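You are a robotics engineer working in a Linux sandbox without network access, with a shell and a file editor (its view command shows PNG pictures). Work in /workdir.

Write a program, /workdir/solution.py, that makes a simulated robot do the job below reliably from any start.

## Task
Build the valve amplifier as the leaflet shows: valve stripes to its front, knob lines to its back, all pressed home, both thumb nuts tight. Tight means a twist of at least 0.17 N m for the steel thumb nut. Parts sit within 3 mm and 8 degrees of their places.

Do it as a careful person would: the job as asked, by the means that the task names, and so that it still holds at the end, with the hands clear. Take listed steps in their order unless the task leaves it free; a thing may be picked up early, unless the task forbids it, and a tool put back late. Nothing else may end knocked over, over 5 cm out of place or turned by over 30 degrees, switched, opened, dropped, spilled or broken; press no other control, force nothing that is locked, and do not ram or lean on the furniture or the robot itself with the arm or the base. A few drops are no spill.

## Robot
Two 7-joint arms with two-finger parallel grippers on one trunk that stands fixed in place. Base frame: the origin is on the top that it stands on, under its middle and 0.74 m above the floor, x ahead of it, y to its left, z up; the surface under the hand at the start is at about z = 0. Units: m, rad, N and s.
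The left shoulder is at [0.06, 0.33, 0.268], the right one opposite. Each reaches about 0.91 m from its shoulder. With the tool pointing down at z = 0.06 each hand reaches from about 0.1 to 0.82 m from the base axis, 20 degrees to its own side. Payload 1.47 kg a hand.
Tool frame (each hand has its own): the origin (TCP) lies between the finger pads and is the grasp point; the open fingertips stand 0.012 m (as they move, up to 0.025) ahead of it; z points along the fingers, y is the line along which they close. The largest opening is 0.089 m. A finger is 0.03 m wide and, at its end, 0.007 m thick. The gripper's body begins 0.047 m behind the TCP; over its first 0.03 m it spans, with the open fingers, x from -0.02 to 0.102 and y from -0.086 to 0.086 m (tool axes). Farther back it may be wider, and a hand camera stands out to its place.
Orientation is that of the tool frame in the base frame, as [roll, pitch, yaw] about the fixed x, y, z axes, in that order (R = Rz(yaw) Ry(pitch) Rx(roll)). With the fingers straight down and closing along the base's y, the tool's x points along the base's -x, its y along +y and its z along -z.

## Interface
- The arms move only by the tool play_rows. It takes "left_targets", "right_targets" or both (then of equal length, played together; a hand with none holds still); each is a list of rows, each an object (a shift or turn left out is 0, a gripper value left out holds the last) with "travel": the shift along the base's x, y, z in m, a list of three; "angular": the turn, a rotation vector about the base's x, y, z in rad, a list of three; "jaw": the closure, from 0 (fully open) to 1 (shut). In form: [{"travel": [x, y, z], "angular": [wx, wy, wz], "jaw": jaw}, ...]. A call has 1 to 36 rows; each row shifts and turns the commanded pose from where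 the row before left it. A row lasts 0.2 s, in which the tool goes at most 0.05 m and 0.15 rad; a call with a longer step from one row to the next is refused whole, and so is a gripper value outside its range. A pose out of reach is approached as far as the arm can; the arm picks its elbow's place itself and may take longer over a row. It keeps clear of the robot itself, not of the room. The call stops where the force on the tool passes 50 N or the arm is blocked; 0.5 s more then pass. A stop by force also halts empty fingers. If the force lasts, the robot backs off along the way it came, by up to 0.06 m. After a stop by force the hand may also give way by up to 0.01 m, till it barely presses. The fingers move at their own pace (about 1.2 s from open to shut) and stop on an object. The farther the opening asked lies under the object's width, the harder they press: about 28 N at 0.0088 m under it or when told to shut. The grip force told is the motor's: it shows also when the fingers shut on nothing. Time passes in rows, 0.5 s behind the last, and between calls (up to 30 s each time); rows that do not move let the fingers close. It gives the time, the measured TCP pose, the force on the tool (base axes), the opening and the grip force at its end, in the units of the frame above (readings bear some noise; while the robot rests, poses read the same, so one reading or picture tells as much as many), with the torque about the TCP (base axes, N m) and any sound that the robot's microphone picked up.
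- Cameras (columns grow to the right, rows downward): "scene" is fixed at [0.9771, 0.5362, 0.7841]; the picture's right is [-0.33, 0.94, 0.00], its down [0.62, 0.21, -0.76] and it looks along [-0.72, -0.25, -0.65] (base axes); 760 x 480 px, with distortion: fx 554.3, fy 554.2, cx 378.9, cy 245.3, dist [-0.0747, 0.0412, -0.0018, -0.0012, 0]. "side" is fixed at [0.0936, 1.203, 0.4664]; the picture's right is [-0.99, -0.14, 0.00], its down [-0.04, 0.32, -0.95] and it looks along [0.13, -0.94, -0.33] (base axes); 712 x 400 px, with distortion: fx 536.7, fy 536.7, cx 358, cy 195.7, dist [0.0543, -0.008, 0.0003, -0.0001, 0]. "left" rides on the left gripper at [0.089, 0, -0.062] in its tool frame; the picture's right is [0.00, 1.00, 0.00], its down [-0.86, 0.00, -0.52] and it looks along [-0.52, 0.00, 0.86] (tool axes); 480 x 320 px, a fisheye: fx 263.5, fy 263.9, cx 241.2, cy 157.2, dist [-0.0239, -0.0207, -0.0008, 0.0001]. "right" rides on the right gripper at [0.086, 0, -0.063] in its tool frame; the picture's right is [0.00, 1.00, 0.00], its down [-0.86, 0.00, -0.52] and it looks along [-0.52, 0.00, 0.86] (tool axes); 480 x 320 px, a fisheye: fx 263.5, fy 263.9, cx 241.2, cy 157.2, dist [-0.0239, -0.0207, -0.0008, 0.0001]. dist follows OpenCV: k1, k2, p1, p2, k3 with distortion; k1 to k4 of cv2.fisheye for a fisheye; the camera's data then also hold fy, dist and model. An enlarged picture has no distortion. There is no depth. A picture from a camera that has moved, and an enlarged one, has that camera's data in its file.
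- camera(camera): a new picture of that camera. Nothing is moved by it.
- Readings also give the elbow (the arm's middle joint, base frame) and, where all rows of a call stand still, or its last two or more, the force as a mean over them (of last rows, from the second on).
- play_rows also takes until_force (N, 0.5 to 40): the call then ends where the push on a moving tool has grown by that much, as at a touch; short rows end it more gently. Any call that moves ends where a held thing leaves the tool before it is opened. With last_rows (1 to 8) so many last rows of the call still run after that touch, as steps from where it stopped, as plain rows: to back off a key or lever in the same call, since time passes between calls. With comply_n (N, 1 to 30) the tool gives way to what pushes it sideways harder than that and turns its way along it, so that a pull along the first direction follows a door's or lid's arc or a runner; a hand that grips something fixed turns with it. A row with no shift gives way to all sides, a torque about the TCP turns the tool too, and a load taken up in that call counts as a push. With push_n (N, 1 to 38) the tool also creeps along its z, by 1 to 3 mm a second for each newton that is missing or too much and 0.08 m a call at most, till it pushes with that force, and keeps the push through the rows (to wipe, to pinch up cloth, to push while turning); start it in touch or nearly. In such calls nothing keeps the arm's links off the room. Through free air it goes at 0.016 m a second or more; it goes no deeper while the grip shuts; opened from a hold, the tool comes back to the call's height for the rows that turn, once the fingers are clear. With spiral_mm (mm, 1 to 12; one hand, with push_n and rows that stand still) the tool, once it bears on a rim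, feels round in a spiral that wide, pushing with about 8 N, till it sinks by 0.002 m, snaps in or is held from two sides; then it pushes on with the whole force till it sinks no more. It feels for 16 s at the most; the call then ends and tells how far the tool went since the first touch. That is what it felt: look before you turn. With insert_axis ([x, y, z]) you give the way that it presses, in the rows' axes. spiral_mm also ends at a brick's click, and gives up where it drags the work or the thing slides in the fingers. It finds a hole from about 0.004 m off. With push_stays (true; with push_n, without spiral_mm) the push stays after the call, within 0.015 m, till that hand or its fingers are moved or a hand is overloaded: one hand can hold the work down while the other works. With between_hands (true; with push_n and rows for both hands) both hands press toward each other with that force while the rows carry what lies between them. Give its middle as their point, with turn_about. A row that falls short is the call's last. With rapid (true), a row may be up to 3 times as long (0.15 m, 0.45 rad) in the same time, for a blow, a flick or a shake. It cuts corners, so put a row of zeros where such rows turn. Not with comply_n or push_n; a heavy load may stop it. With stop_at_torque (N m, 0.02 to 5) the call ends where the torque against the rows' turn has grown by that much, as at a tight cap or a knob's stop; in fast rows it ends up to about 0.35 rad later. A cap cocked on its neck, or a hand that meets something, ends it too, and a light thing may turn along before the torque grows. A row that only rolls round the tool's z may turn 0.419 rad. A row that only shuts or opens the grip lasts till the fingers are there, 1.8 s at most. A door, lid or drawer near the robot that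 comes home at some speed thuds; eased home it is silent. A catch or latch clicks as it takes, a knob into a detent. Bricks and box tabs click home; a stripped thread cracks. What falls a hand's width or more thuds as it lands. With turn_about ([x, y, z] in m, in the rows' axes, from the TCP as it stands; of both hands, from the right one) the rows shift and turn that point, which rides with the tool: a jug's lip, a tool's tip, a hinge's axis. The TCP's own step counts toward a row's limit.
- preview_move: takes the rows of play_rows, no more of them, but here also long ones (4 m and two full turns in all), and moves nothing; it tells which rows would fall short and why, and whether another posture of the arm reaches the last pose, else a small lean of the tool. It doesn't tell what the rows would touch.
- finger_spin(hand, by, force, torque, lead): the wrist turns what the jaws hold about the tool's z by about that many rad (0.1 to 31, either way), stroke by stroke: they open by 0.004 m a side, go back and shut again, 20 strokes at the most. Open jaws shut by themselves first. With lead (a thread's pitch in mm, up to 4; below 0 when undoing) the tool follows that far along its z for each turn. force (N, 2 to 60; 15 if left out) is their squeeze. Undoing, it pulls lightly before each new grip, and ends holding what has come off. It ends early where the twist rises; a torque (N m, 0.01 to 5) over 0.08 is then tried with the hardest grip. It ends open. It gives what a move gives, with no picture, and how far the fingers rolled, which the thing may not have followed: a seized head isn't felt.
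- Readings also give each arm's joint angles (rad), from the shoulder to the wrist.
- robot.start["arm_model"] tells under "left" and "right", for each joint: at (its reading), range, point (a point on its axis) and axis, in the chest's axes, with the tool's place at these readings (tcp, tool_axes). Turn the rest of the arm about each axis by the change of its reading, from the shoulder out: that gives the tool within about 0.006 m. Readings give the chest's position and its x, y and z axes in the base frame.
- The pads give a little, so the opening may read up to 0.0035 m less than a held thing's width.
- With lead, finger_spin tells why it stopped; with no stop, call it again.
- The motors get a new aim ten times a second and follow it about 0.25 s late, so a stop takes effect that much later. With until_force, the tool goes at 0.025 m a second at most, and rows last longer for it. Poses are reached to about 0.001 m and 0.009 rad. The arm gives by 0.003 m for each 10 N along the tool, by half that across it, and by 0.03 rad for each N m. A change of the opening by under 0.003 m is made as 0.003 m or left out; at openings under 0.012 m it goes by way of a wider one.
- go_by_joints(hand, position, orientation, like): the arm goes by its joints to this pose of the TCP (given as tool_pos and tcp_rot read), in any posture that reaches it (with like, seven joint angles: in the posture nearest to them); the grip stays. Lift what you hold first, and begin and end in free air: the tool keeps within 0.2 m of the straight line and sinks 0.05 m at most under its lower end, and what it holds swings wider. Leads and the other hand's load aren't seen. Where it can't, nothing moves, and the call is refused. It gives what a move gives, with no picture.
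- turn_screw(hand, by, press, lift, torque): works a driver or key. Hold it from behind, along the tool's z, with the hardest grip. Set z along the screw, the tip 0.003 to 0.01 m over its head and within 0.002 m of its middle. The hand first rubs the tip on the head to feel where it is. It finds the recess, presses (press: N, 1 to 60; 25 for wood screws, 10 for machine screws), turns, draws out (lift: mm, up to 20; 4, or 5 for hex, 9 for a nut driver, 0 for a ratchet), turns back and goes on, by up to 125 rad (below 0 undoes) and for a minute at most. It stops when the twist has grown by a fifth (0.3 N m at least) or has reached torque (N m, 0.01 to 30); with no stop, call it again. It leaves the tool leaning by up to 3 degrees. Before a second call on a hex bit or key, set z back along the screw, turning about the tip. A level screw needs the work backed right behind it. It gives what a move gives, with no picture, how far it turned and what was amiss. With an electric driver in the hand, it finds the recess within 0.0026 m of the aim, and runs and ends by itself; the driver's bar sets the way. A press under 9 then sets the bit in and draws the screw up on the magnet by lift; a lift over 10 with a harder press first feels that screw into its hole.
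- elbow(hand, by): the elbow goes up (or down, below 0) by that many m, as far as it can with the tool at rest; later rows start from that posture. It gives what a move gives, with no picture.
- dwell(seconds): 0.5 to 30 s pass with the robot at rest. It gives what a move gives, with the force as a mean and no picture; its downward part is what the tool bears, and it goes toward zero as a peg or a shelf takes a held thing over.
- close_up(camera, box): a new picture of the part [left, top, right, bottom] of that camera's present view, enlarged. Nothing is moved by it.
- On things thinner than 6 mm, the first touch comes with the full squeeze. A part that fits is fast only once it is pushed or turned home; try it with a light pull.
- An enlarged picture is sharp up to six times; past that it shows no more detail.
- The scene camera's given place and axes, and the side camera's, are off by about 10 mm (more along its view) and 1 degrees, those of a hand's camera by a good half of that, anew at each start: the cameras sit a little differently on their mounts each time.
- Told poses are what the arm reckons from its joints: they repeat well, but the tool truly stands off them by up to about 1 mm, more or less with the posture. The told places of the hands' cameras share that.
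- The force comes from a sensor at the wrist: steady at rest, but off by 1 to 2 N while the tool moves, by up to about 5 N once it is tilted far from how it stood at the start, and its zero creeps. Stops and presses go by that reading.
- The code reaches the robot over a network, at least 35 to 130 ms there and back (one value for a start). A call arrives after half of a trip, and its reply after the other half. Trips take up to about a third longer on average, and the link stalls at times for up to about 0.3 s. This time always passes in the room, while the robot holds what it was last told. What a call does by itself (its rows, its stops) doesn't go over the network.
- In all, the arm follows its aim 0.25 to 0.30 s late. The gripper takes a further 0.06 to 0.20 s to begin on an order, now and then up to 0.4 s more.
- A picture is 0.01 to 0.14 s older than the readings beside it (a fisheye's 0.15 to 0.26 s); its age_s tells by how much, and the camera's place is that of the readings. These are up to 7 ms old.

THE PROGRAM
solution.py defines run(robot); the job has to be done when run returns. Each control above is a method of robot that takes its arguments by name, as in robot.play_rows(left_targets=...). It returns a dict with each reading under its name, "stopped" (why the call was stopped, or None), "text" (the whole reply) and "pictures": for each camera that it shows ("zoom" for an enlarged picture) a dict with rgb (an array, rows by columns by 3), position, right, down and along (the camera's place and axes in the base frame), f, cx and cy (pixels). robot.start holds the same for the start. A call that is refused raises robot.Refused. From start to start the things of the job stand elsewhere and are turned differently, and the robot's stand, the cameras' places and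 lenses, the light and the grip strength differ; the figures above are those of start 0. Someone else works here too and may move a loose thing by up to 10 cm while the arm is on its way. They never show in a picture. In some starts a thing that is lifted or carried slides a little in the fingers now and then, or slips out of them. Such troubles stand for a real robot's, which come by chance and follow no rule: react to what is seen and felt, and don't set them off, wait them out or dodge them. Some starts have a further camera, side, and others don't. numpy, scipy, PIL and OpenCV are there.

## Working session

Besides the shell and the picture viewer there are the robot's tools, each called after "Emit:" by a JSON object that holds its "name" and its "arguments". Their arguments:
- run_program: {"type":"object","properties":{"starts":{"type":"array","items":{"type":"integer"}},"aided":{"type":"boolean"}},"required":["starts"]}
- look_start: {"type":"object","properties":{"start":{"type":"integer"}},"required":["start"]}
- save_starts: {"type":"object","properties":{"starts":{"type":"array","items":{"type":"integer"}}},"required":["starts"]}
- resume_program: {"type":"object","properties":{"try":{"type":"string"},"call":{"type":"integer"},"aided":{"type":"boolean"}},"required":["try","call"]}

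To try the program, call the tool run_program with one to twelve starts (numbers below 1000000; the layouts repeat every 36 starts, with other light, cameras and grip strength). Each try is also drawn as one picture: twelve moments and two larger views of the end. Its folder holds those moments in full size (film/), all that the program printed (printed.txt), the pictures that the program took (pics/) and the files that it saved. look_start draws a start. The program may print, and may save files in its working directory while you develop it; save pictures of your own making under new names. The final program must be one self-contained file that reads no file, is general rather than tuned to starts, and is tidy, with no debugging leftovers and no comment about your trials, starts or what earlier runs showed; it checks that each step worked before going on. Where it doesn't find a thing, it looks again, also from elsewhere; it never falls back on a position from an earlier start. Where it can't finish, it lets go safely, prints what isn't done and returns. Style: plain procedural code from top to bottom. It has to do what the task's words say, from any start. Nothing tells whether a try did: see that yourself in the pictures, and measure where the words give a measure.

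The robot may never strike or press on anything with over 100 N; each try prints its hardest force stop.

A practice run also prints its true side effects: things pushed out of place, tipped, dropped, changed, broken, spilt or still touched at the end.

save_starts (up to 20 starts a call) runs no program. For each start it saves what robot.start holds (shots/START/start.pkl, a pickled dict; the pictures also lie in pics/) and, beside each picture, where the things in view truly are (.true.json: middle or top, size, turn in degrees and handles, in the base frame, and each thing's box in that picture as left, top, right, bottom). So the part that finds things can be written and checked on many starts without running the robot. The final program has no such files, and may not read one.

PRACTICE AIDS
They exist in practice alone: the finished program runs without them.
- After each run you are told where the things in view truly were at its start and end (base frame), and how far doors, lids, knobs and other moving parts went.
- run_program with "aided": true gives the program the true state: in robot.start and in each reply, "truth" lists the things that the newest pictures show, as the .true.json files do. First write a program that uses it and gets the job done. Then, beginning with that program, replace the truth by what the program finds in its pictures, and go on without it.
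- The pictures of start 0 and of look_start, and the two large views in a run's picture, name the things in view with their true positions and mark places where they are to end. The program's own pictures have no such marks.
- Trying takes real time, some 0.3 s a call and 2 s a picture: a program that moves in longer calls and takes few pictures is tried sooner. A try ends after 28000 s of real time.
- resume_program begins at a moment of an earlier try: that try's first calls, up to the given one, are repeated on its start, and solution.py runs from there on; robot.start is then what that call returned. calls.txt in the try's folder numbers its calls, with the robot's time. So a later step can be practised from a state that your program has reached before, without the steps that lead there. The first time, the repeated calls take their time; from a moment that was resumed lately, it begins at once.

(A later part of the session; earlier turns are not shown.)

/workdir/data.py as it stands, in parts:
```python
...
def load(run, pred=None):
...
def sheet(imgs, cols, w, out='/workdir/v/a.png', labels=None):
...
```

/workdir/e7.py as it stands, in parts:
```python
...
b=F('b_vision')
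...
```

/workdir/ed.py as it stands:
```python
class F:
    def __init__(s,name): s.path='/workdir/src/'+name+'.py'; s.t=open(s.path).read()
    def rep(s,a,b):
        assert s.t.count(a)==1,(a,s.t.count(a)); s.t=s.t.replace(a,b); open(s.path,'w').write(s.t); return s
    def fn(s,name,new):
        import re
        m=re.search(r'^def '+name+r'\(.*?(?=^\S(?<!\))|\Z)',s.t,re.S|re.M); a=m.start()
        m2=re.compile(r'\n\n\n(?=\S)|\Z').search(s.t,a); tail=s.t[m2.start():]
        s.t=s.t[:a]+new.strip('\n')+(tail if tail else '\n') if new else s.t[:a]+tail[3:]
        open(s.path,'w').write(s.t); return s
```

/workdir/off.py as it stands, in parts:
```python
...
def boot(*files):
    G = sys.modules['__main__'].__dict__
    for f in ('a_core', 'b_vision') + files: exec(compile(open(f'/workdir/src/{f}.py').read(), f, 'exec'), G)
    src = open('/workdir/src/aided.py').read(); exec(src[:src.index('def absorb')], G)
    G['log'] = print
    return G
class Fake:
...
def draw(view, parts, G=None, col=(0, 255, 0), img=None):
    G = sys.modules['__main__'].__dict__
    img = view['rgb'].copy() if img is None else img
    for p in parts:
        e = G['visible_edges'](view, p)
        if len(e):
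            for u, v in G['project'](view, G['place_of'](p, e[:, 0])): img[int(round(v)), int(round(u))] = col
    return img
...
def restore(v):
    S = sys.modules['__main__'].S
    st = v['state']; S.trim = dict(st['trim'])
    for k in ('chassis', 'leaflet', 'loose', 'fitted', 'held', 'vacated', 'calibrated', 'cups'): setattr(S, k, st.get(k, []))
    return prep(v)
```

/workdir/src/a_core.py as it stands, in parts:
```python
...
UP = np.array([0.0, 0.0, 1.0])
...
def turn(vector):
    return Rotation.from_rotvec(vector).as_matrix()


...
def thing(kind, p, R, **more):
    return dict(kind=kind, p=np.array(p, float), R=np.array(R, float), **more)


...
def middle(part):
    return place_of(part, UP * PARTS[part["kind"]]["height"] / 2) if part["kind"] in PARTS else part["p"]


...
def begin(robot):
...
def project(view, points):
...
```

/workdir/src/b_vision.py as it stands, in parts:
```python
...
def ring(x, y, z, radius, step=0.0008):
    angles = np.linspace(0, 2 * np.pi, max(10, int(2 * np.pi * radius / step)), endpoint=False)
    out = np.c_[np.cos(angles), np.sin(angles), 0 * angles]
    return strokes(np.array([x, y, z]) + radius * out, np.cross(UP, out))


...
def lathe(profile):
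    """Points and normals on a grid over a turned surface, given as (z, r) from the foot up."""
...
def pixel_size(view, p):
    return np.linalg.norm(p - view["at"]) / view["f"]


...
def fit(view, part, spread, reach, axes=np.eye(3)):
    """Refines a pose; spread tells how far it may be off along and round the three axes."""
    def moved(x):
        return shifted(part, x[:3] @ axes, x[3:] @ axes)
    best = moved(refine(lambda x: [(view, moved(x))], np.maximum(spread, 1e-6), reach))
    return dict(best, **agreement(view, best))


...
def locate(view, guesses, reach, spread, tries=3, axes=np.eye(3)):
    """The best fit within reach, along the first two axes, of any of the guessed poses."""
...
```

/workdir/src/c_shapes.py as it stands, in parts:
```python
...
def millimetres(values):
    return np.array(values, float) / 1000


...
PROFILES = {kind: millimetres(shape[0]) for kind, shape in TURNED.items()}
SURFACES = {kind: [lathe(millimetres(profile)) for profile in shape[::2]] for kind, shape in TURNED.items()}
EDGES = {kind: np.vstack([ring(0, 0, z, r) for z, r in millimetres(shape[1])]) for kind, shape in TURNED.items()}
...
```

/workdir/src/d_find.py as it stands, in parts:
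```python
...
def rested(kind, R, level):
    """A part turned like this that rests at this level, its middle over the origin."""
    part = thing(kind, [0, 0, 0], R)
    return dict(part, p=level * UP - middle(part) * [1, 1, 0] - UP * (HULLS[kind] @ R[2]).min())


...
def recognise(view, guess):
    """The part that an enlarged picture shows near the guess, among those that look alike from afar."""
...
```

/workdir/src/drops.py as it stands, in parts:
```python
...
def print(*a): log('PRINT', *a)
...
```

Emit:
{"name": "run_program", "arguments": {"starts": [202,232,176,177,179,180], "aided": true}}

```text
start 202: the program ran to its end; ended at 449 s after 259 calls; force stops 0; side effects: none; picture: runs/024_start202/film.png
truly, at the start (base frame, m): amplifier chassis middle [0.301, 0.193, 0.085], turned -103.0 degrees; valve shield middle [0.525, 0.537, 0.033], turned -120.0 degrees; valve shield middle [0.376, 0.415, 0.042], turned 16.0 degrees; valve guard middle [0.32, -0.165, 0.031], turned 0.0 degrees; short valve middle [0.215, 0.455, 0.047], turned -65.0 degrees; short valve middle [0.29, 0.545, 0.047], turned -120.0 degrees; tall valve middle [0.215, 0.545, 0.055], turned -80.0 degrees; tall valve middle [0.36, 0.5, 0.055], turned -105.0 degrees; fat valve middle [0.29, 0.455, 0.058], turned -55.0 degrees; cream knob middle [0.22, -0.03, 0.018], turned -60.0 degrees; cream knob middle [0.22, -0.09, 0.018], turned -110.0 degrees; cream knob middle [0.3, -0.03, 0.018], turned -130.0 degrees; red lamp cap middle [0.3, -0.09, 0.018], turned -90.0 degrees; steel thumb nut middle [0.41, -0.048, 0.018], turned 174.0 degrees; steel thumb nut middle [0.42, -0.09, 0.018], turned -90.0 degrees; amplifier leaflet middle [0.607, 0.205, 0.133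], turned -91.0 degrees
truly, at the end (base frame, m): amplifier chassis middle [0.301, 0.193, 0.085], turned -103.0 degrees; valve shield middle [0.525, 0.537, 0.033], turned -120.0 degrees; valve shield middle [0.376, 0.415, 0.042], turned 16.0 degrees; valve guard middle [0.32, -0.165, 0.031], turned 0.0 degrees; short valve middle [0.215, 0.455, 0.047], turned -65.0 degrees; short valve middle [0.29, 0.545, 0.047], turned -120.0 degrees; tall valve middle [0.215, 0.545, 0.055], turned -80.0 degrees; tall valve middle [0.36, 0.5, 0.055], turned -105.0 degrees; fat valve middle [0.29, 0.455, 0.058], turned -55.0 degrees; cream knob middle [0.22, -0.03, 0.018], turned -60.0 degrees; cream knob middle [0.22, -0.09, 0.018], turned -110.0 degrees; cream knob middle [0.265, 0.31, 0.064], turned -103.0 degrees; red lamp cap middle [0.222, 0.132, 0.064], turned -75.0 degrees; steel thumb nut middle [0.334, 0.334, 0.172], turned -144.0 degrees; steel thumb nut middle [0.267, 0.052, 0.164], turned -101.0 degrees; knob board middle [0.32, -0.105, 0.013], turned -90.0 degrees
OK nut 64
OK knob 62
OK nut 94
OK cap 66

start 232: the program ran to its end; ended at 589 s after 307 calls; force stops 0; side effects: none; picture: runs/024_start232/film.png
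truly, at the start (base frame, m): amplifier chassis middle [0.262, 0.2, 0.085], turned -106.0 degrees; valve shield middle [0.524, 0.623, 0.033], turned -1.0 degrees; valve shield middle [0.456, 0.513, 0.042], turned 161.0 degrees; valve guard middle [0.317, -0.159, 0.031], turned 1.0 degrees; short valve middle [0.215, 0.455, 0.047], turned -65.0 degrees; short valve middle [0.29, 0.545, 0.047], turned -120.0 degrees; tall valve middle [0.251, 0.529, 0.024], turned -20.0 degrees; tall valve middle [0.36, 0.5, 0.055], turned -105.0 degrees; fat valve middle [0.29, 0.455, 0.058], turned -55.0 degrees; cream knob middle [0.214, -0.027, 0.018], turned -59.0 degrees; cream knob middle [0.232, -0.107, 0.018], turned 1.0 degrees; cream knob middle [0.294, -0.025, 0.018], turned -129.0 degrees; red lamp cap middle [0.295, -0.085, 0.018], turned -89.0 degrees; steel thumb nut middle [0.413, -0.022, 0.018], turned -89.0 degrees; steel thumb nut middle [0.395, -0.089, 0.018], turned -88.0 degrees; yellow synth plug middle [0.27, 0.727, 0.007], turned -90.0 degrees
truly, at the end (base frame, m): amplifier chassis middle [0.262, 0.2, 0.085], turned -106.0 degrees; valve shield middle [0.524, 0.623, 0.033], turned -1.0 degrees; valve shield middle [0.456, 0.513, 0.042], turned 161.0 degrees; valve guard middle [0.317, -0.159, 0.031], turned 2.0 degrees; short valve middle [0.215, 0.455, 0.047], turned -65.0 degrees; short valve middle [0.29, 0.545, 0.047], turned -120.0 degrees; tall valve middle [0.251, 0.529, 0.024], turned -20.0 degrees; tall valve middle [0.36, 0.5, 0.055], turned -105.0 degrees; fat valve middle [0.29, 0.455, 0.058], turned -55.0 degrees; cream knob middle [0.213, -0.027, 0.018], turned -58.0 degrees; cream knob middle [0.232, -0.106, 0.018], turned 1.0 degrees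; cream knob middle [0.232, 0.318, 0.064], turned -105.0 degrees; red lamp cap middle [0.181, 0.142, 0.064], turned -92.0 degrees; steel thumb nut middle [0.108, 0.057, 0.013], turned 148.0 degrees; steel thumb nut middle [0.303, 0.339, 0.172], turned -32.0 degrees; knob board middle [0.315, -0.099, 0.013], turned -88.0 degrees
OK nut 80
OK knob 63
OK nut 112
OK cap 69

start 176: the program ran to its end; ended at 461 s after 263 calls; force stops 0; side effects: none; picture: runs/024_start176/film.png
truly, at the start (base frame, m): amplifier chassis middle [0.297, 0.19, 0.085], turned -87.0 degrees; valve shield middle [0.413, 0.572, 0.042], turned -124.0 degrees; valve shield middle [0.435, 0.406, 0.042], turned 24.0 degrees; valve guard middle [0.316, -0.166, 0.031], turned 4.0 degrees; short valve middle [0.211, 0.45, 0.047], turned -66.0 degrees; short valve middle [0.288, 0.539, 0.047], turned -121.0 degrees; tall valve middle [0.213, 0.54, 0.055], turned -81.0 degrees; tall valve middle [0.357, 0.493, 0.055], turned -106.0 degrees; fat valve middle [0.286, 0.449, 0.058], turned -56.0 degrees; cream knob middle [0.206, -0.039, 0.018], turned -56.0 degrees; cream knob middle [0.225, -0.112, 0.018], turned -106.0 degrees; cream knob middle [0.286, -0.033, 0.018], turned -126.0 degrees; red lamp cap middle [0.29, -0.093, 0.018], turned -86.0 degrees; steel thumb nut middle [0.406, -0.024, 0.018], turned -86.0 degrees; steel thumb nut middle [0.431, -0.096, 0.018], turned -180.0 degrees; yellow synth plug middle [0.27, 0.726, 0.007], turned -90.0 degrees
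truly, at the end (base frame, m): amplifier chassis middle [0.297, 0.19, 0.085], turned -87.0 degrees; valve shield middle [0.413, 0.572, 0.042], turned -124.0 degrees; valve shield middle [0.435, 0.406, 0.042], turned 24.0 degrees; valve guard middle [0.318, -0.168, 0.031], turned 4.0 degrees; short valve middle [0.211, 0.45, 0.047], turned -66.0 degrees; short valve middle [0.288, 0.539, 0.047], turned -121.0 degrees; tall valve middle [0.213, 0.54, 0.055], turned -81.0 degrees; tall valve middle [0.357, 0.493, 0.055], turned -106.0 degrees; fat valve middle [0.286, 0.449, 0.058], turned -56.0 degrees; cream knob middle [0.216, -0.037, 0.018], turned -57.0 degrees; cream knob middle [0.234, -0.11, 0.018], turned -106.0 degrees; cream knob middle [0.23, 0.292, 0.064], turned -87.0 degrees; red lamp cap middle [0.239, 0.109, 0.064], turned -93.0 degrees; steel thumb nut middle [0.29, 0.335, 0.164], turned 124.0 degrees; steel thumb nut middle [0.339, 0.012, 0.009], turned -135.0 degrees; knob board middle [0.321, -0.105, 0.013], turned -87.0 degrees
OK nut 66
OK knob 67
OK nut 80
OK cap 84

start 177: the program ran to its end; ended at 626 s after 339 calls; force stops 0; side effects: none; picture: runs/024_start177/film.png
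truly, at the start (base frame, m): amplifier chassis middle [0.306, 0.203, 0.085], turned -75.0 degrees; valve shield middle [0.38, 0.435, 0.042], turned -117.0 degrees; valve shield middle [0.542, 0.468, 0.033], turned -77.0 degrees; valve guard middle [0.32, -0.165, 0.031], turned 0.0 degrees; short valve middle [0.208, 0.465, 0.047], turned -66.0 degrees; short valve middle [0.284, 0.553, 0.047], turned -121.0 degrees; tall valve middle [0.209, 0.555, 0.055], turned -81.0 degrees; tall valve middle [0.354, 0.507, 0.055], turned -106.0 degrees; fat valve middle [0.283, 0.463, 0.058], turned -56.0 degrees; cream knob middle [0.22, -0.03, 0.018], turned -60.0 degrees; cream knob middle [0.22, -0.09, 0.018], turned -110.0 degrees; cream knob middle [0.3, -0.03, 0.018], turned -130.0 degrees; red lamp cap middle [0.3, -0.09, 0.018], turned -90.0 degrees; steel thumb nut middle [0.435, -0.036, 0.018], turned -100.0 degrees; steel thumb nut middle [0.42, -0.09, 0.018], turned -90.0 degrees; knob board middle [0.32, -0.105, 0.013], turned -90.0 degrees
truly, at the end (base frame, m): amplifier chassis middle [0.306, 0.203, 0.085], turned -75.0 degrees; valve shield middle [0.38, 0.435, 0.042], turned -117.0 degrees; valve shield middle [0.542, 0.468, 0.033], turned -77.0 degrees; valve guard middle [0.325, -0.164, 0.031], turned -1.0 degrees; short valve middle [0.208, 0.465, 0.047], turned -66.0 degrees; short valve middle [0.284, 0.553, 0.047], turned -121.0 degrees; tall valve middle [0.209, 0.555, 0.055], turned -81.0 degrees; tall valve middle [0.354, 0.507, 0.055], turned -106.0 degrees; fat valve middle [0.283, 0.463, 0.058], turned -56.0 degrees; cream knob middle [0.23, -0.028, 0.018], turned -62.0 degrees; cream knob middle [0.228, -0.088, 0.018], turned -112.0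 degrees; cream knob middle [0.218, 0.288, 0.064], turned -73.0 degrees; red lamp cap middle [0.266, 0.111, 0.064], turned -72.0 degrees; steel thumb nut middle [0.343, 0.063, 0.172], turned -120.0 degrees; steel thumb nut middle [0.268, 0.343, 0.172], turned -42.0 degrees; knob board middle [0.326, -0.104, 0.013], turned -91.0 degrees
OK nut 156
OK knob 72
OK nut 185
OK cap 64

start 179: the program ran to its end; ended at 618 s after 336 calls; force stops 0; side effects: none; picture: runs/024_start179/film.png
truly, at the start (base frame, m): amplifier chassis middle [0.268, 0.187, 0.085], turned -88.0 degrees; valve shield middle [0.335, 0.667, 0.023], turned 178.0 degrees; valve shield middle [0.458, 0.297, 0.033], turned 173.0 degrees; valve guard middle [0.32, -0.165, 0.031], turned 0.0 degrees; short valve middle [0.215, 0.455, 0.047], turned -65.0 degrees; short valve middle [0.29, 0.545, 0.047], turned -120.0 degrees; tall valve middle [0.215, 0.545, 0.055], turned -80.0 degrees; tall valve middle [0.36, 0.5, 0.055], turned -105.0 degrees; fat valve middle [0.29, 0.455, 0.058], turned -55.0 degrees; cream knob middle [0.204, -0.043, 0.018], turned -72.0 degrees; cream knob middle [0.22, -0.09, 0.018], turned -110.0 degrees; cream knob middle [0.3, -0.03, 0.018], turned -130.0 degrees; red lamp cap middle [0.3, -0.09, 0.018], turned -90.0 degrees; steel thumb nut middle [0.42, -0.03, 0.018], turned -90.0 degrees; steel thumb nut middle [0.42, -0.09, 0.018], turned -90.0 degrees; amplifier leaflet middle [0.608, 0.225, 0.133], turned -87.0 degrees
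truly, at the end (base frame, m): amplifier chassis middle [0.268, 0.187, 0.085], turned -88.0 degrees; valve shield middle [0.335, 0.667, 0.023], turned 178.0 degrees; valve shield middle [0.458, 0.297, 0.033], turned 173.0 degrees; valve guard middle [0.32, -0.165, 0.031], turned 0.0 degrees; short valve middle [0.215, 0.455, 0.047], turned -65.0 degrees; short valve middle [0.29, 0.545, 0.047], turned -120.0 degrees; tall valve middle [0.215, 0.545, 0.055], turned -80.0 degrees; tall valve middle [0.36, 0.5, 0.055], turned -105.0 degrees; fat valve middle [0.29, 0.455, 0.058], turned -55.0 degrees; cream knob middle [0.205, -0.043, 0.018], turned -72.0 degrees; cream knob middle [0.22, -0.09, 0.018], turned -110.0 degrees; cream knob middle [0.204, 0.29, 0.064], turned -88.0 degrees; red lamp cap middle [0.209, 0.107, 0.064], turned -84.0 degrees; steel thumb nut middle [0.264, 0.332, 0.172], turned -43.0 degrees; steel thumb nut middle [0.272, 0.042, 0.172], turned -63.0 degrees; knob board middle [0.32, -0.105, 0.013], turned -90.0 degrees
OK nut 76
OK knob 71
OK nut 175
OK cap 84

start 180: the program ran to its end; ended at 480 s after 262 calls; force stops 0; side effects: none; picture: runs/024_start180/film.png
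truly, at the start (base frame, m): amplifier chassis middle [0.275, 0.218, 0.085], turned -88.0 degrees; valve shield middle [0.424, 0.598, 0.042], turned -110.0 degrees; valve shield middle [0.427, 0.25, 0.033], turned 56.0 degrees; valve guard middle [0.32, -0.165, 0.031], turned 0.0 degrees; short valve middle [0.209, 0.458, 0.047], turned -64.0 degrees; short valve middle [0.282, 0.549, 0.047], turned -119.0 degrees; tall valve middle [0.207, 0.548, 0.055], turned -79.0 degrees; tall valve middle [0.353, 0.506, 0.055], turned -104.0 degrees; fat valve middle [0.284, 0.459, 0.058], turned -54.0 degrees; cream knob middle [0.22, -0.03, 0.018], turned -60.0 degrees; cream knob middle [0.22, -0.09, 0.018], turned -110.0 degrees; cream knob middle [0.3, -0.03, 0.018], turned -130.0 degrees; red lamp cap middle [0.3, -0.09, 0.018], turned -90.0 degrees; steel thumb nut middle [0.42, -0.03, 0.018], turned -90.0 degrees; steel thumb nut middle [0.42, -0.09, 0.018], turned -90.0 degrees; knob board middle [0.32, -0.105, 0.013], turned -90.0 degrees
truly, at the end (base frame, m): amplifier chassis middle [0.275, 0.218, 0.085], turned -88.0 degrees; valve shield middle [0.424, 0.598, 0.042], turned -110.0 degrees; valve shield middle [0.427, 0.25, 0.033], turned 56.0 degrees; valve guard middle [0.32, -0.165, 0.031], turned 0.0 degrees; short valve middle [0.209, 0.458, 0.047], turned -64.0 degrees; short valve middle [0.282, 0.549, 0.047], turned -119.0 degrees; tall valve middle [0.207, 0.548, 0.055], turned -79.0 degrees; tall valve middle [0.353, 0.506, 0.055], turned -104.0 degrees; fat valve middle [0.284, 0.459, 0.058], turned -54.0 degrees; cream knob middle [0.22, -0.03, 0.018], turned -60.0 degrees; cream knob middle [0.22, -0.09, 0.018], turned -110.0 degrees;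 cream knob middle [0.208, 0.32, 0.064], turned -88.0 degrees; red lamp cap middle [0.216, 0.138, 0.064], turned -84.0 degrees; steel thumb nut middle [0.269, 0.363, 0.172], turned -41.0 degrees; steel thumb nut middle [0.281, 0.073, 0.164], turned -82.0 degrees; knob board middle [0.32, -0.105, 0.013], turned -90.0 degrees
OK nut 68
OK knob 73
OK nut 94
OK cap 71
```

```bash
cd /workdir; for r in 232 176; do echo == $r; awk '/DROPPED/{n++} n==3' runs/024_start$r/log.txt | grep -v "overview\|swing" | cut -c1-200 | sed 's/q3,7 [^ ]* [^ ]*//' | head -42; done
```

```text
== 232
[446s c218] PRINT right thumb nut: DROPPED
[448s c219]  . let_go/set_fingers r [0.346, 0.0366, 0.1474] F [0.4, 0.0, -0.4] w 0.034  
[449s c220]  . recover/rise r [0.3459, 0.0362, 0.1674] F [0.2, 0.2, -0.4] w 0.034  
[450s c221]  . recover/rise r [0.3462, 0.037, 0.2496] F [0.5, 0.1, -0.1] w 0.034  
[465s c229]  . look_at/travel l [0.3792, -0.0852, 0.2754] F [-0.4, 0.0, 0.3] w 0.0  
[465s c230] RECOGNISE nut  1.76 [0.379, 0.023, 0.013] -> nut sc 0.34/0.25 at [0.3771, 0.0198, 0.0115] yaw -179 tilt 178 ERR [-1.9, -3.2, 2.5] yaw 9.0 truetilt 180
[470s c231]  . look_at/travel l [0.4355, 0.02, 0.1885] F [-0.4, 0.2, 0.2] w 0.0  
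[470s c232] RECOGNISE nut T 0.34 [0.377, 0.02, 0.012] -> nut sc 0.42/0.37 at [0.3817, 0.0219, 0.0129] yaw 180 tilt 176 ERR [2.7, -1.1, 3.9] yaw 8.0 truetilt 180
[470s c232]   HOLD left [0.3884, 0.024, 0.0303] psi 378 lean 0.00 w 0.025 mid [-0.007, -0.0, 0.017] stand 8.0
[476s c233]  . size_up/travel l [0.3891, 0.0245, 0.0749] F [-0.4, 0.1, 0.6] w 0.0447  
[476s c234] RECOGNISE nut T 0.42 [0.382, 0.022, 0.013] -> nut sc 0.45/0.41 at [0.3812, 0.0232, 0.0073] yaw -106 tilt 0 ERR [2.2, 0.2, -1.7] yaw 82.3 truetilt 180
[476s c234] PRINT right thumb nut: the nut is not what it seemed from afar
[478s c235]  . recover/rise l [0.3895, 0.0247, 0.0953] F [-0.3, 0.0, 0.3] w 0.0447  
[480s c236]  . recover/rise l [0.3895, 0.0245, 0.2505] F [0.1, -0.2, -0.4] w 0.0447  
[480s c236]   grasp 0.5674 right [184.0, 204.0] 0.0
[491s c240]  . pick_upright/travel r [0.3812, 0.023, 0.0726] F [-0.1, 0.1, -0.2] w 0.0447  
[491s c241] EXAMINE nut sc 0.45/0.27 at [0.3778, 0.023, 0.0039] yaw -106 tilt 1 ERR [-1.2, -0.0, -5.1] yaw 82.3 truetilt 180
[491s c241]   grasp 0.0681 right [184.0, 204.0] 0.0
[492s c242]  . take/travel r [0.3781, 0.023, 0.0719] F [-0.1, 0.3, -0.3] w 0.0447  
[496s c243]  . take/feel_along r [0.3781, 0.0234, 0.0326] F [-0.3, 0.1, 0.9] w 0.0452   TOUCH; 
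[497s c244]  . take/set_fingers r [0.3784, 0.0226, 0.0338] F [-0.4, -0.9, 3.0] w 0.0245  
[498s c245]  . take/rise r [0.3782, 0.0227, 0.0427] F [0.0, 0.3, -1.0] w 0.0245  
[499s c246]  . take/rise r [0.3778, 0.0228, 0.0513] F [0.0, 0.4, -1.0] w 0.0245  
[502s c247]  . lower_onto/travel r [0.2236, 0.0595, 0.2281] F [0.1, 0.1, -0.7] w 0.0245  
[502s c248] LOAD nut sc 0.00/0.00 at [0.2232, 0.06, 0.198] yaw -106 tilt 0 ERR [-0.8, 0.0, -5.0] yaw 62.3 truetilt 180 in tool [0.2116, 0.7003, 38.5641]
[502s c249] CHASSIS chassis sc 0.75/0.49 at [0.2606, 0.1999, -0.0] yaw -106 tilt 0 ERR [-1.4, -0.1, -0.0] yaw 0.2 truetilt 0
[505s c251]  . lower_onto/lower_onto r [0.2212, 0.0597, 0.213] F [0.1, 0.1, -0.6] w 0.0245  
[508s c252]  . lower_onto/feel_along r [0.2216, 0.0601, 0.1947] F [0.5, 0.2, -0.4] w 0.0245  
[508s c253] LOAD nut sc 0.00/0.00 at [0.2209, 0.0607, 0.1644] yaw -106 tilt 0 ERR [-1.1, 0.7, -4.6] yaw 62.3 truetilt 180 in tool [0.2668, 0.7881, 38.7848]
[508s c253] PRINT right thumb nut: the part does not go down onto its seat
[510s c254]  . recover/rise r [0.2212, 0.0599, 0.2147] F [-0.1, -0.1, -0.8] w 0.0245  
[511s c255]  . recover/rise r [0.2209, 0.0597, 0.2501] F [0.1, 0.2, -0.9] w 0.0245  
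[512s c256]  . lower_onto/travel r [0.2212, 0.0602, 0.2285] F [0.2, 0.4, -0.8] w 0.0245  
[512s c257] LOAD nut sc 0.00/0.00 at [0.2205, 0.0608, 0.1982] yaw -106 tilt 0 ERR [-0.5, 0.8, -4.8] yaw 62.3 truetilt 180 in tool [0.136, 0.7904, 38.8382]
[512s c258] CHASSIS chassis sc 0.74/0.47 at [0.2605, 0.2002, -0.0] yaw -106 tilt 0 ERR [-1.5, 0.2, -0.0] yaw 0.2 truetilt 0
[515s c260]  . lower_onto/lower_onto r [0.2201, 0.0597, 0.2124] F [0.3, 0.3, -0.7] w 0.0245  
[517s c261]  . lower_onto/feel_along r [0.2203, 0.0595, 0.2028] F [-0.2, 0.0, 0.3] w 0.0245   TOUCH; 
[518s c262]  . let_go/set_fingers r [0.2203, 0.0595, 0.2028] F [0.1, 0.3, -0.2] w 0.0335  
[519s c263]  . inspect_seat/rise r [0.2201, 0.0594, 0.2308] F [0.0, 0.2, -0.3] w 0.0335  
[520s c264]  . inspect_seat/rest r [0.2199, 0.0596, 0.2312] F [0.0, 0.3, -0.3] w 0.0335  
[520s c265] SEAT nut sc 0.19/0.06 at [0.2128, 0.0671, 0.1749] yaw -106 tilt 0 ERR [104.8, 10.1, 161.9] yaw 106.2 truetilt 90 MISS [-4.7, -8.5, 2.4] skew -0.0
[520s c265] DONE right thumb nut 
== 176
[321s c177] PRINT right thumb nut: DROPPED
[323s c178]  . let_go/set_fingers r [0.4047, -0.0656, 0.121] F [-0.2, -0.1, -0.3] w 0.034  
[324s c179]  . recover/rise r [0.4045, -0.0662, 0.1411] F [-0.3, -0.1, -0.4] w 0.034  
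[326s c180]  . recover/rise r [0.4049, -0.0652, 0.2494] F [-0.1, -0.2, 0.1] w 0.034  
[345s c188]  . look_at/travel l [0.3437, -0.1196, 0.277] F [0.2, 0.1, 0.2] w 0.0  
[345s c189] RECOGNISE nut  1.36 [0.455, -0.118, 0.014] -> nut sc 0.35/0.25 at [0.4525, -0.1182, 0.0135] yaw -87 tilt 0 ERR [-1.5, 0.8, -4.5] yaw -11.2 truetilt 180
[350s c190]  . look_at/travel l [0.4527, -0.1373, 0.2] F [0.2, 0.2, -0.2] w 0.0  
[350s c191] RECOGNISE nut  0.35 [0.453, -0.118, 0.014] -> nut sc 0.44/0.31 at [0.4541, -0.1179, 0.0128] yaw -87 tilt 0 ERR [0.1, 1.1, -5.2] yaw -11.2 truetilt 180
[350s c191]   grasp 5.7157 left [-87.0, -87.0] 0.2
[354s c192]  . pick_upright/travel l [0.4531, -0.1156, 0.0786] F [0.1, 0.2, 0.1] w 0.044  
[354s c193] RECOGNISE nut  0.44 [0.454, -0.118, 0.013] -> nut sc 0.45/0.34 at [0.454, -0.118, 0.0125] yaw -87 tilt 0 ERR [0.0, 1.0, -5.5] yaw -11.2 truetilt 180
[354s c193] EXAMINE nut sc 0.48/0.38 at [0.4543, -0.118, 0.0125] yaw -87 tilt 2 ERR [0.3, 1.0, -5.5] yaw -11.2 truetilt 180
[354s c193]   grasp 5.67 left [-87.0, -87.0] 0.2
[358s c194]  . take/travel l [0.4531, -0.1156, 0.0787] F [0.3, 0.1, 0.0] w 0.044  
[361s c195]  . take/feel_along l [0.4538, -0.1147, 0.0357] F [0.6, 0.3, 2.1] w 0.0443   TOUCH; 
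[362s c196]  . take/set_fingers l [0.4531, -0.1155, 0.0368] F [-0.9, 0.9, 4.0] w 0.0243  
[364s c197]  . take/rise l [0.453, -0.1153, 0.045] F [0.2, -0.1, -0.4] w 0.0243  
[365s c198]  . take/rise l [0.4543, -0.1156, 0.0547] F [0.2, 0.1, -0.4] w 0.0243  
[368s c199]  . lower_onto/travel l [0.3032, 0.0475, 0.222] F [0.5, 0.1, -0.3] w 0.0243  
[368s c200] LOAD nut sc 0.00/0.00 at [0.3033, 0.0448, 0.1978] yaw -87 tilt 0 ERR [0.3, 0.8, -5.2] yaw -12.1 truetilt 180 in tool [-3.7571, 0.0755, 32.6271]
[368s c201] CHASSIS chassis sc 0.74/0.43 at [0.2968, 0.1908, -0.0] yaw -87 tilt 0 ERR [-0.2, 0.8, -0.0] yaw -0.3 truetilt 0
[370s c203]  . lower_onto/lower_onto l [0.3035, 0.0467, 0.2061] F [0.4, -0.1, -0.1] w 0.0243  
[373s c204]  . lower_onto/feel_along l [0.3033, 0.0468, 0.1969] F [0.1, 0.5, 0.4] w 0.0243   TOUCH; 
[374s c205]  . let_go/set_fingers l [0.3033, 0.0468, 0.1968] F [0.3, 0.2, 0.0] w 0.0335  heard: thud
[375s c206]  . inspect_seat/rise l [0.3034, 0.0465, 0.231] F [0.2, 0.1, 0.3] w 0.0335  
[376s c207]  . inspect_seat/rest l [0.3034, 0.0465, 0.231] F [0.1, 0.1, 0.1] w 0.0335  
[376s c208] SEAT nut sc 0.14/0.08 at [0.3031, 0.039, 0.1734] yaw -87 tilt 1 ERR [-35.9, 27.0, 164.4] yaw 47.7 truetilt 0 MISS [5.3, -0.9, 0.9] skew -0.0
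[376s c208] DONE right thumb nut 
[376s c208]   grasp 1.8071 left [163.0, 173.0] 0.0
[382s c209]  . pick_upright/travel l [0.2896, -0.0917, 0.0782] F [-0.1, 0.2, 0.2] w 0.0405  
[382s c210] RECOGNISE cap  0.58 [0.29, -0.092, 0.015] -> cap sc 0.65/0.57 at [0.3009, -0.091, 0.0168] yaw -87 tilt 0 ERR [0.9, 0.0, -1.2] yaw -0.3 truetilt 0
[382s c210] EXAMINE cap sc 0.65/0.57 at [0.2999, -0.0907, 0.018] yaw -87 tilt 1 ERR [-0.1, 0.3, -0.0] yaw -0.3 truetilt 0
[382s c210]   grasp 1.8089 left [163.0, 173.0] 0.0
[384s c211]  . pick_upright/travel l [0.2994, -0.0911, 0.082] F [0.1, 0.0, -0.1] w 0.0405  
[384s c212] EXAMINE cap sc 0.65/0.57 at [0.2996, -0.0908, 0.018] yaw -87 tilt 0 ERR [-0.4, 0.2, -0.0] yaw -0.3 truetilt 0
[384s c212]   grasp 1.8086 left [163.0, 173.0] 0.0
[386s c213]  . take/travel l [0.2994, -0.091, 0.082] F [0.3, 0.1, 0.2] w 0.0405  
[390s c214]  . take/feel_along l [0.2998, -0.0917, 0.0361] F [0.1, 0.2, 0.3] w 0.0405  
[391s c215]  . take/set_fingers l [0.2996, -0.0914, 0.0361] F [0.4, 0.4, 0.6] w 0.0208  
[392s c216]  . take/rise l [0.2996, -0.091, 0.0449] F [0.1, 0.1, -0.1] w 0.0208  
[393s c217]  . take/rise l [0.2993, -0.0911, 0.0532] F [0.3, 0.1, 0.4] w 0.0208  
[394s c218]  . lower_onto/rise l [0.2987, -0.0903, 0.1015] F [0.4, 0.3, 0.2] w 0.0208  
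```

```bash
cd /workdir && cat > k5.py <<'EOF'
from off import *
import os
boot('c_shapes','d_find','e_work')
# all close pictures of nuts/knobs/caps that are not upright in truth, plus some upright
out=[]
for d in sorted(glob.glob('runs/024_start*'))+['runs/023_start172']:
    run=os.path.basename(d); begin(Fake(run))
    for v in load(run,lambda d:d['stack'] and d['stack'][-1] in('look_at','examine','size_up','inspect_load') and d['state']['calibrated'] and d['truth']):
        v=restore(v)
        for t in v['truth']:
            k={'steel thumb nut':'nut','cream knob':'knob','red lamp cap':'cap'}.get(t['name'])
            if k and np.linalg.norm(project(v,np.array(t['centre']))-240)<110 and not(v['stack'][-1]=='inspect_load' and t['tilt']<20):
                out.append((v,k,np.array(t['centre']),t['tilt'],t['yaw']))
pickle.dump(out,open('k5.pkl','wb'))
import collections
print(collections.Counter((k,round(t/10)*10) for _,k,_,t,_ in out))
ims=[];lab=[]
for v,k,c,tilt,yaw in out:
    if k=='nut' and tilt>150:
        R=turn([np.pi,0,0]); g=thing('nut',c+UP*.0085,R); s=locate(v,[g],.004,[.002,.002,.001,.02,.02,0])
        u=locate(v,[thing('nut',c-UP*.013,np.eye(3))],.004,[.002,.002,.001,.02,.02,0])
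        im=draw(v,[s]); a,b=project(v,c).astype(int); r=int(.02/pixel_size(v,c)); ims.append(im[max(b-r,0):b+r,max(a-r,0):a+r]); lab.append('%s %d\n%.2f %.0f up %.2f %.0f'%(v['run'][-3:],v['call'],s['score'],s['evidence'],u['score'],u['evidence']))
sheet(ims[:15],5,260,labels=lab)
EOF
python k5.py
```

```text
Counter({('knob', 0): 76, ('nut', 0): 52, ('cap', 0): 38, ('nut', 180): 30, ('nut', 90): 21, ('nut', 10): 6, ('nut', 160): 4, ('nut', 50): 4, ('nut', 30): 1})
```

View /workdir/v/a.png

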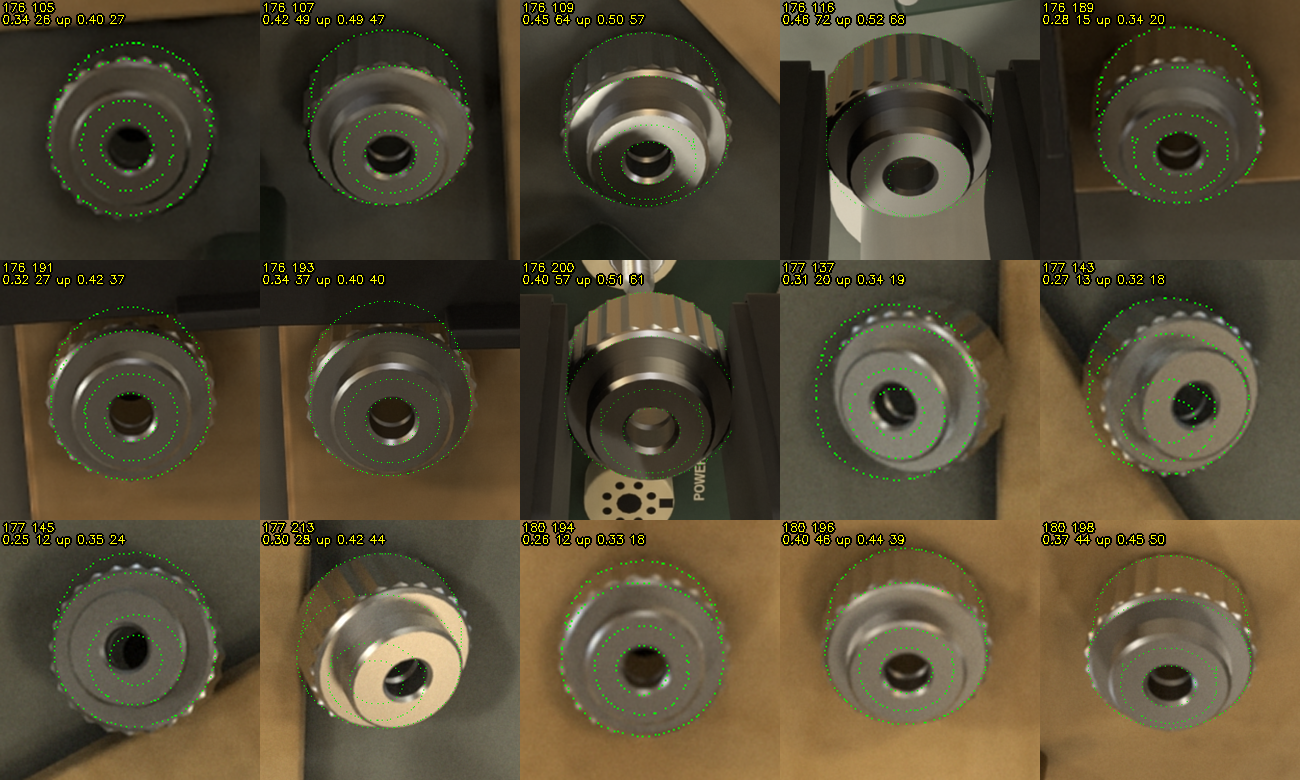

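```bash
cd /workdir && cat > k6.py <<'EOF'
from off import *
boot('c_shapes','d_find','e_work')
D=[d for d in pickle.load(open('k5.pkl','rb')) if d[1]=='nut']
def setm(rc,hc,rb,rd,rt,rtb,zb=0.):
    prof=[(0,0),(0,rc),(hc,rc),(hc+.1,rd),(16.5,rd),(17,rt),(17,0)]
    PROFILES['nut']=millimetres(prof); SURFACES['nut']=[lathe(millimetres(prof))]
    EDGES['nut']=np.vstack([ring(0,0,z,r) for z,r in millimetres([(zb,rb),(0,rc),(hc+.1,rt),(17,rt),(16.7,rtb)])])
setm(9,5,3.2,12.2,11.9,3.4)
P=[]
for v,k,c,tilt,yaw in D:
    if pixel_size(v,c)>.0004: continue
    if tilt>170: G_=[thing('nut',c+UP*.0085,turn([np.pi,0,0]))]
    elif tilt<3: G_=[thing('nut',c-UP*.0085,np.eye(3))]
    else:
        G_=[]
        for a in np.arange(0,6.28,.26):
            R=turn(UP*a)@turn([0,np.radians(tilt),0]); G_.append(thing('nut',c-R[:,2]*.0085,R))
    s=locate(v,G_,.004,[.002,.002,.001,.05,.05,.05]); P.append((v,s,tilt))
P=[p for p in P if p[2]>3]+[p for p in P if p[2]<=3][::3]
def ev(x):
    setm(*x); r=[(fit(v,s,[.001,.001,.001,.03,.03,.03],.0004)['score'],t) for v,s,t in P]; r=np.array(r)
    return r[:,0].mean(),r[r[:,1]>170,0].mean(),r[(r[:,1]>3)&(r[:,1]<170),0].mean(),r[r[:,1]<=3,0].mean()
x=np.array([9,5,3.2,12.2,11.9,3.4,0.]); b=ev(x); print(len(P),b)
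for st in (.5,.25):
  for i in range(7):
    for sg in(1,-1):
        while True:
            y=x.copy(); y[i]+=sg*st
            if y[6]<0 or y[6]>.6: break
            e=ev(y)
            if e[0]>b[0]+.001: x,b=y,e
            else: break
  print(x,np.round(b,3),flush=True)
setm(*x); ims=[]
for v,s,t in P[::4][:15]:
    s=fit(v,s,[.001,.001,.001,.03,.03,.03],.0004); c=middle(s); im=draw(v,[s]); a,b=project(v,c).astype(int); r=int(.02/pixel_size(v,c)); ims.append(im[max(b-r,0):b+r,max(a-r,0):a+r])
sheet(ims,5,240)
EOF
OMP_NUM_THREADS=1 python k6.py
```

```text
83 (np.float64(0.4898482411971642), np.float64(0.5101401742730894), np.float64(0.4382323562035953), np.float64(0.5603874523397555))
[ 9.   5.   3.7 12.2 11.9  3.4  0. ] [0.494 0.52  0.441 0.56 ]
[ 8.75  5.    3.7  12.2  11.9   3.4   0.  ] [0.499 0.529 0.442 0.564]
```

View /workdir/v/a.png

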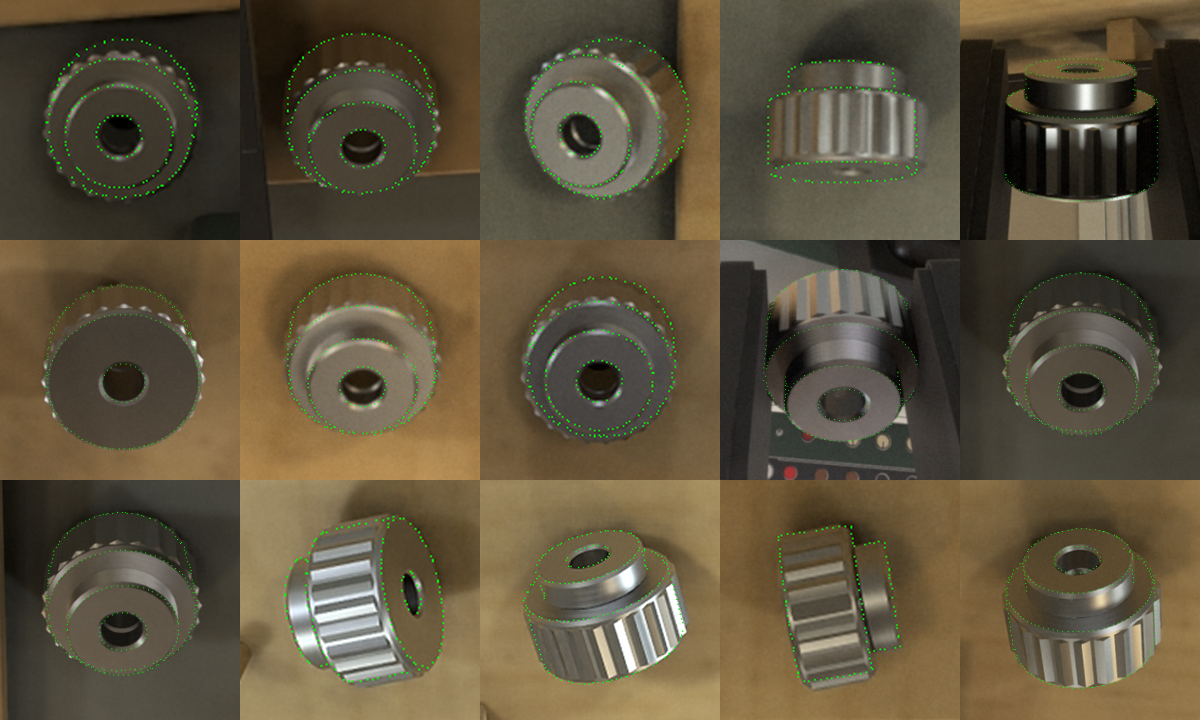

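```bash
cd /workdir && python - <<'EOF'
from ed import F
F('c_shapes').rep('''    "nut": ([(0, 0), (0, 7), (4.6, 7), (4.7, 12.2), (16.5, 12.2), (17, 11.9), (17, 0)],
            [(0, 3.9), (0, 7), (4.7, 12.2), (17, 11.9), (16.7, 3.4)]),''','''    "nut": ([(0, 0), (0, 8.8), (5, 8.8), (5.1, 12.2), (16.5, 12.2), (17, 11.9), (17, 0)],
            [(0, 3.7), (0, 8.8), (4.8, 9.0), (5.1, 11.9), (17, 11.9), (16.7, 3.4)]),''')
F('d_find').rep('"nut": (49, 90, 180)','"nut": (52, 90, 180)')
EOF
cat > k7.py <<'EOF'
from off import *
boot('c_shapes','d_find','e_work')
D=[d for d in pickle.load(open('k5.pkl','rb')) if d[1]=='nut' and d[0]['stack'][-1]!='inspect_load']
begin(Fake('024_start176'))
for v,k,c,tilt,yaw in D[int(sys.argv[1])::2]:
    v=restore(v)
    if c[2]>.05 or (tilt<3 and v['call']%3): continue
    level=.005
    s=recognise(v,dict(rested('nut',np.eye(3),level),level=level,p=np.r_[c[:2],c[2]-.0085]))
    t=np.degrees(np.arccos(s['R'][2,2]))
    print(v['run'][-3:],v['call'],v['stack'][-1][:4],'true',tilt,'->',s['kind'],'%.0f %.2f/%.2f'%(t,s['score'],s['proof']),((middle(s)-c)*1000).round(),'BAD'*(s['kind']!='nut' or abs(t-tilt)>15))
EOF
export OMP_NUM_THREADS=1; (python k7.py 0 > v/m1.txt 2>&1 &) ; python k7.py 1 > v/m2.txt 2>&1; sleep 8; cat v/m1.txt v/m2.txt | sort -k5,5n | cut -c1-80
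```

```text
                                                                                
                                                                                
    print(v['run'][-3:],v['call'],v['stack'][-1][:4],'true',tilt,'->',s['kind'],
    print(v['run'][-3:],v['call'],v['stack'][-1][:4],'true',tilt,'->',s['kind'],
  File "/workdir/k7.py", line 11, in <module>
  File "/workdir/k7.py", line 11, in <module>
Traceback (most recent call last):
Traceback (most recent call last):
TypeError: can't multiply sequence by non-int of type 'numpy.bool'
TypeError: can't multiply sequence by non-int of type 'numpy.bool'
```

```bash
cd /workdir && sed -i "s/'BAD'\*(s\['kind'\]!='nut' or abs(t-tilt)>15)/'BAD'*bool(s['kind']!='nut' or abs(t-tilt)>15)/" k7.py; export OMP_NUM_THREADS=1; (python k7.py 0 > v/m1.txt 2>&1 &) ; python k7.py 1 > v/m2.txt 2>&1; sleep 8; cat v/m1.txt v/m2.txt | sort -k5,5n | cut -c1-80
```

```text
  t=np.degrees(np.arccos(s['R'][2,2]))
  t=np.degrees(np.arccos(s['R'][2,2]))
/workdir/k7.py:10: RuntimeWarning: invalid value encountered in arccos
/workdir/k7.py:10: RuntimeWarning: invalid value encountered in arccos
172 342 exam true 0 -> nut 0 0.59/0.48 [-1.  1. -1.] 
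172 84 look true 0 -> nut 0 0.44/0.32 [-1.  2. -3.] 
176 87 exam true 0 -> nut 0 0.66/0.56 [-1.  0. -1.] 
177 117 exam true 0 -> nut 0 0.54/0.37 [-1. -1. -0.] 
177 147 exam true 0 -> nut 0 0.63/0.53 [-1. -0. -1.] 
177 99 look true 0 -> nut 0 0.56/0.48 [-1. -1. -2.] 
179 117 look true 0 -> nut 0 0.41/0.29 [ 1.  0. -2.] 
179 72 look true 0 -> nut 0 0.65/0.53 [ 1. -0. -3.] 
179 84 look true 0 -> nut 0 0.51/0.31 [ 1. -2. -3.] 
180 108 look true 0 -> nut nan 0.38/0.29 [ 1.  1. -3.] 
180 174 exam true 0 -> nut nan 0.59/0.46 [-0. -0. -1.] 
180 81 look true 0 -> nut nan 0.45/0.30 [ 1. -1. -3.] 
180 84 look true 0 -> nut nan 0.54/0.42 [-1.  0. -2.] 
202 105 look true 0 -> nut 0 0.46/0.33 [-2.  2. -3.] 
202 171 exam true 0 -> knob 176 0.49/0.23 [ -6.  -1. -11.] BAD
202 81 look true 0 -> nut 0 0.61/0.50 [-1.  0. -1.] 
232 144 exam true 0 -> nut 0 0.61/0.50 [-0.  0. -0.] 
232 78 look true 0 -> nut 0 0.61/0.54 [-1. -2. -3.] 
232 81 look true 0 -> nut 0 0.61/0.53 [-0. -2. -2.] 
179 208 look true 9 -> nut 0 0.38/0.34 [ 1.  3. -6.] 
179 213 exam true 9 -> knob 173 0.46/0.35 [  2.  -7. -11.] BAD
179 224 look true 9 -> nut 0 0.39/0.33 [ 1.  3. -6.] 
179 229 exam true 9 -> knob 176 0.45/0.35 [  6.  -4. -10.] BAD
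179 262 look true 9 -> nut 0 0.40/0.37 [ 1.  3. -5.] 
179 267 exam true 9 -> nut 0 0.48/0.41 [-0.  1. -2.] 
177 235 look true 50 -> nut 46 0.37/0.29 [-1.  3.  8.] 
177 238 look true 50 -> nut 52 0.41/0.37 [-3.  0.  5.] 
177 242 exam true 50 -> nut 93 0.36/0.25 [-2.  8.  4.] BAD
177 244 size true 50 -> nut 41 0.37/0.33 [-5.  6.  8.] 
172 1108 look true 90 -> nut 90 0.39/0.29 [-0.  4. -4.] 
172 1181 look true 90 -> knob 170 0.22/0.13 [ 2. -1. -8.] BAD
172 1186 exam true 90 -> cup 0 0.00/0.00 [  3.  -1. -13.] BAD
172 1368 look true 90 -> nut 0 0.23/0.11 [ 1. -2. -9.] BAD
172 1373 exam true 90 -> cup 0 0.00/0.00 [  3.   2. -13.] BAD
172 390 look true 90 -> nut 90 0.47/0.36 [-3.  2. -4.] 
172 392 look true 90 -> nut 89 0.49/0.39 [-1. -1. -3.] 
172 396 exam true 90 -> cup 0 0.00/0.00 [  0.   0. -13.] BAD
172 540 look true 90 -> nut 90 0.39/0.27 [-0.  4. -4.] 
172 582 look true 90 -> nut 89 0.51/0.40 [-1. -1. -3.] 
172 605 look true 90 -> nut 88 0.47/0.39 [-1. -1. -4.] 
172 608 look true 90 -> nut 55 0.36/0.09 [14.  2. -2.] BAD
172 613 exam true 90 -> cup 0 0.00/0.00 [  3.   0. -13.] BAD
172 655 look true 90 -> cup 0 0.21/0.00 [ -3.  -2. -12.] BAD
172 814 look true 90 -> nut 88 0.48/0.40 [-1. -1. -4.] 
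172 818 look true 90 -> nut 56 0.36/0.17 [13. -5. -2.] BAD
172 821 exam true 90 -> nut 88 0.46/0.38 [ 0.  1. -1.] 
172 823 exam true 90 -> nut 88 0.49/0.42 [-0.  1. -1.] 
172 828 exam true 90 -> cup 0 0.11/0.00 [ 21.  -7. -13.] BAD
172 984 look true 90 -> knob 107 0.23/0.17 [ 0.  2. -3.] BAD
172 989 exam true 90 -> cup 0 0.00/0.00 [  3.   2. -13.] BAD
177 137 look true 157 -> nut 158 0.50/0.44 [-1. -0. -0.] 
177 143 look true 157 -> nut 156 0.48/0.43 [ 1. -0.  0.] 
177 145 look true 157 -> nut 174 0.38/0.35 [ 3. -2. -1.] BAD
177 213 exam true 157 -> nut 160 0.51/0.45 [-1.  0. -0.] 
176 105 look true 180 -> nut 178 0.48/0.40 [-0. -1.  4.] 
176 107 look true 180 -> nut 179 0.55/0.46 [2. 0. 2.] 
176 109 exam true 180 -> nut 178 0.55/0.53 [1. 0. 0.] 
176 189 look true 180 -> nut 178 0.40/0.32 [ 1.  1. -3.] 
176 191 look true 180 -> nut 163 0.49/0.44 [ 0.  4. -5.] BAD
176 193 exam true 180 -> nut 167 0.41/0.31 [-0.  4. -4.] 
180 194 look true 180 -> nut 176 0.39/0.35 [ 1.  2. -5.] 
180 196 look true 180 -> nut 177 0.53/0.44 [-0.  1. -2.] 
180 198 exam true 180 -> nut 178 0.46/0.42 [ 1.  1. -1.] 
180 205 exam true 180 -> nut 178 0.45/0.42 [ 0. -1. -1.] 
202 191 look true 180 -> nut 173 0.43/0.39 [-2.  1. -4.] 
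202 193 look true 180 -> nut 178 0.56/0.47 [-0. -0. -2.] 
202 195 exam true 180 -> nut 177 0.48/0.33 [ 1.  1. -2.] 
202 202 exam true 180 -> nut 179 0.38/0.32 [ 0.  1. -1.] 
232 140 look true 180 -> nut 179 0.42/0.33 [-1. -3.  3.] 
232 142 look true 180 -> nut 177 0.51/0.41 [ 3. -1.  4.] 
232 203 exam true 180 -> nut 178 0.51/0.40 [-0.  1. -0.] 
232 210 exam true 180 -> nut 178 0.48/0.35 [-1.  1.  0.] 
232 230 look true 180 -> nut 179 0.43/0.34 [-2. -3.  3.] 
232 232 look true 180 -> nut 179 0.53/0.49 [ 3. -1.  4.] 
232 234 exam true 180 -> nut 177 0.58/0.55 [-1. -1. -0.] 
232 241 exam true 180 -> nut 178 0.46/0.32 [-2.  0.  0.] 
```

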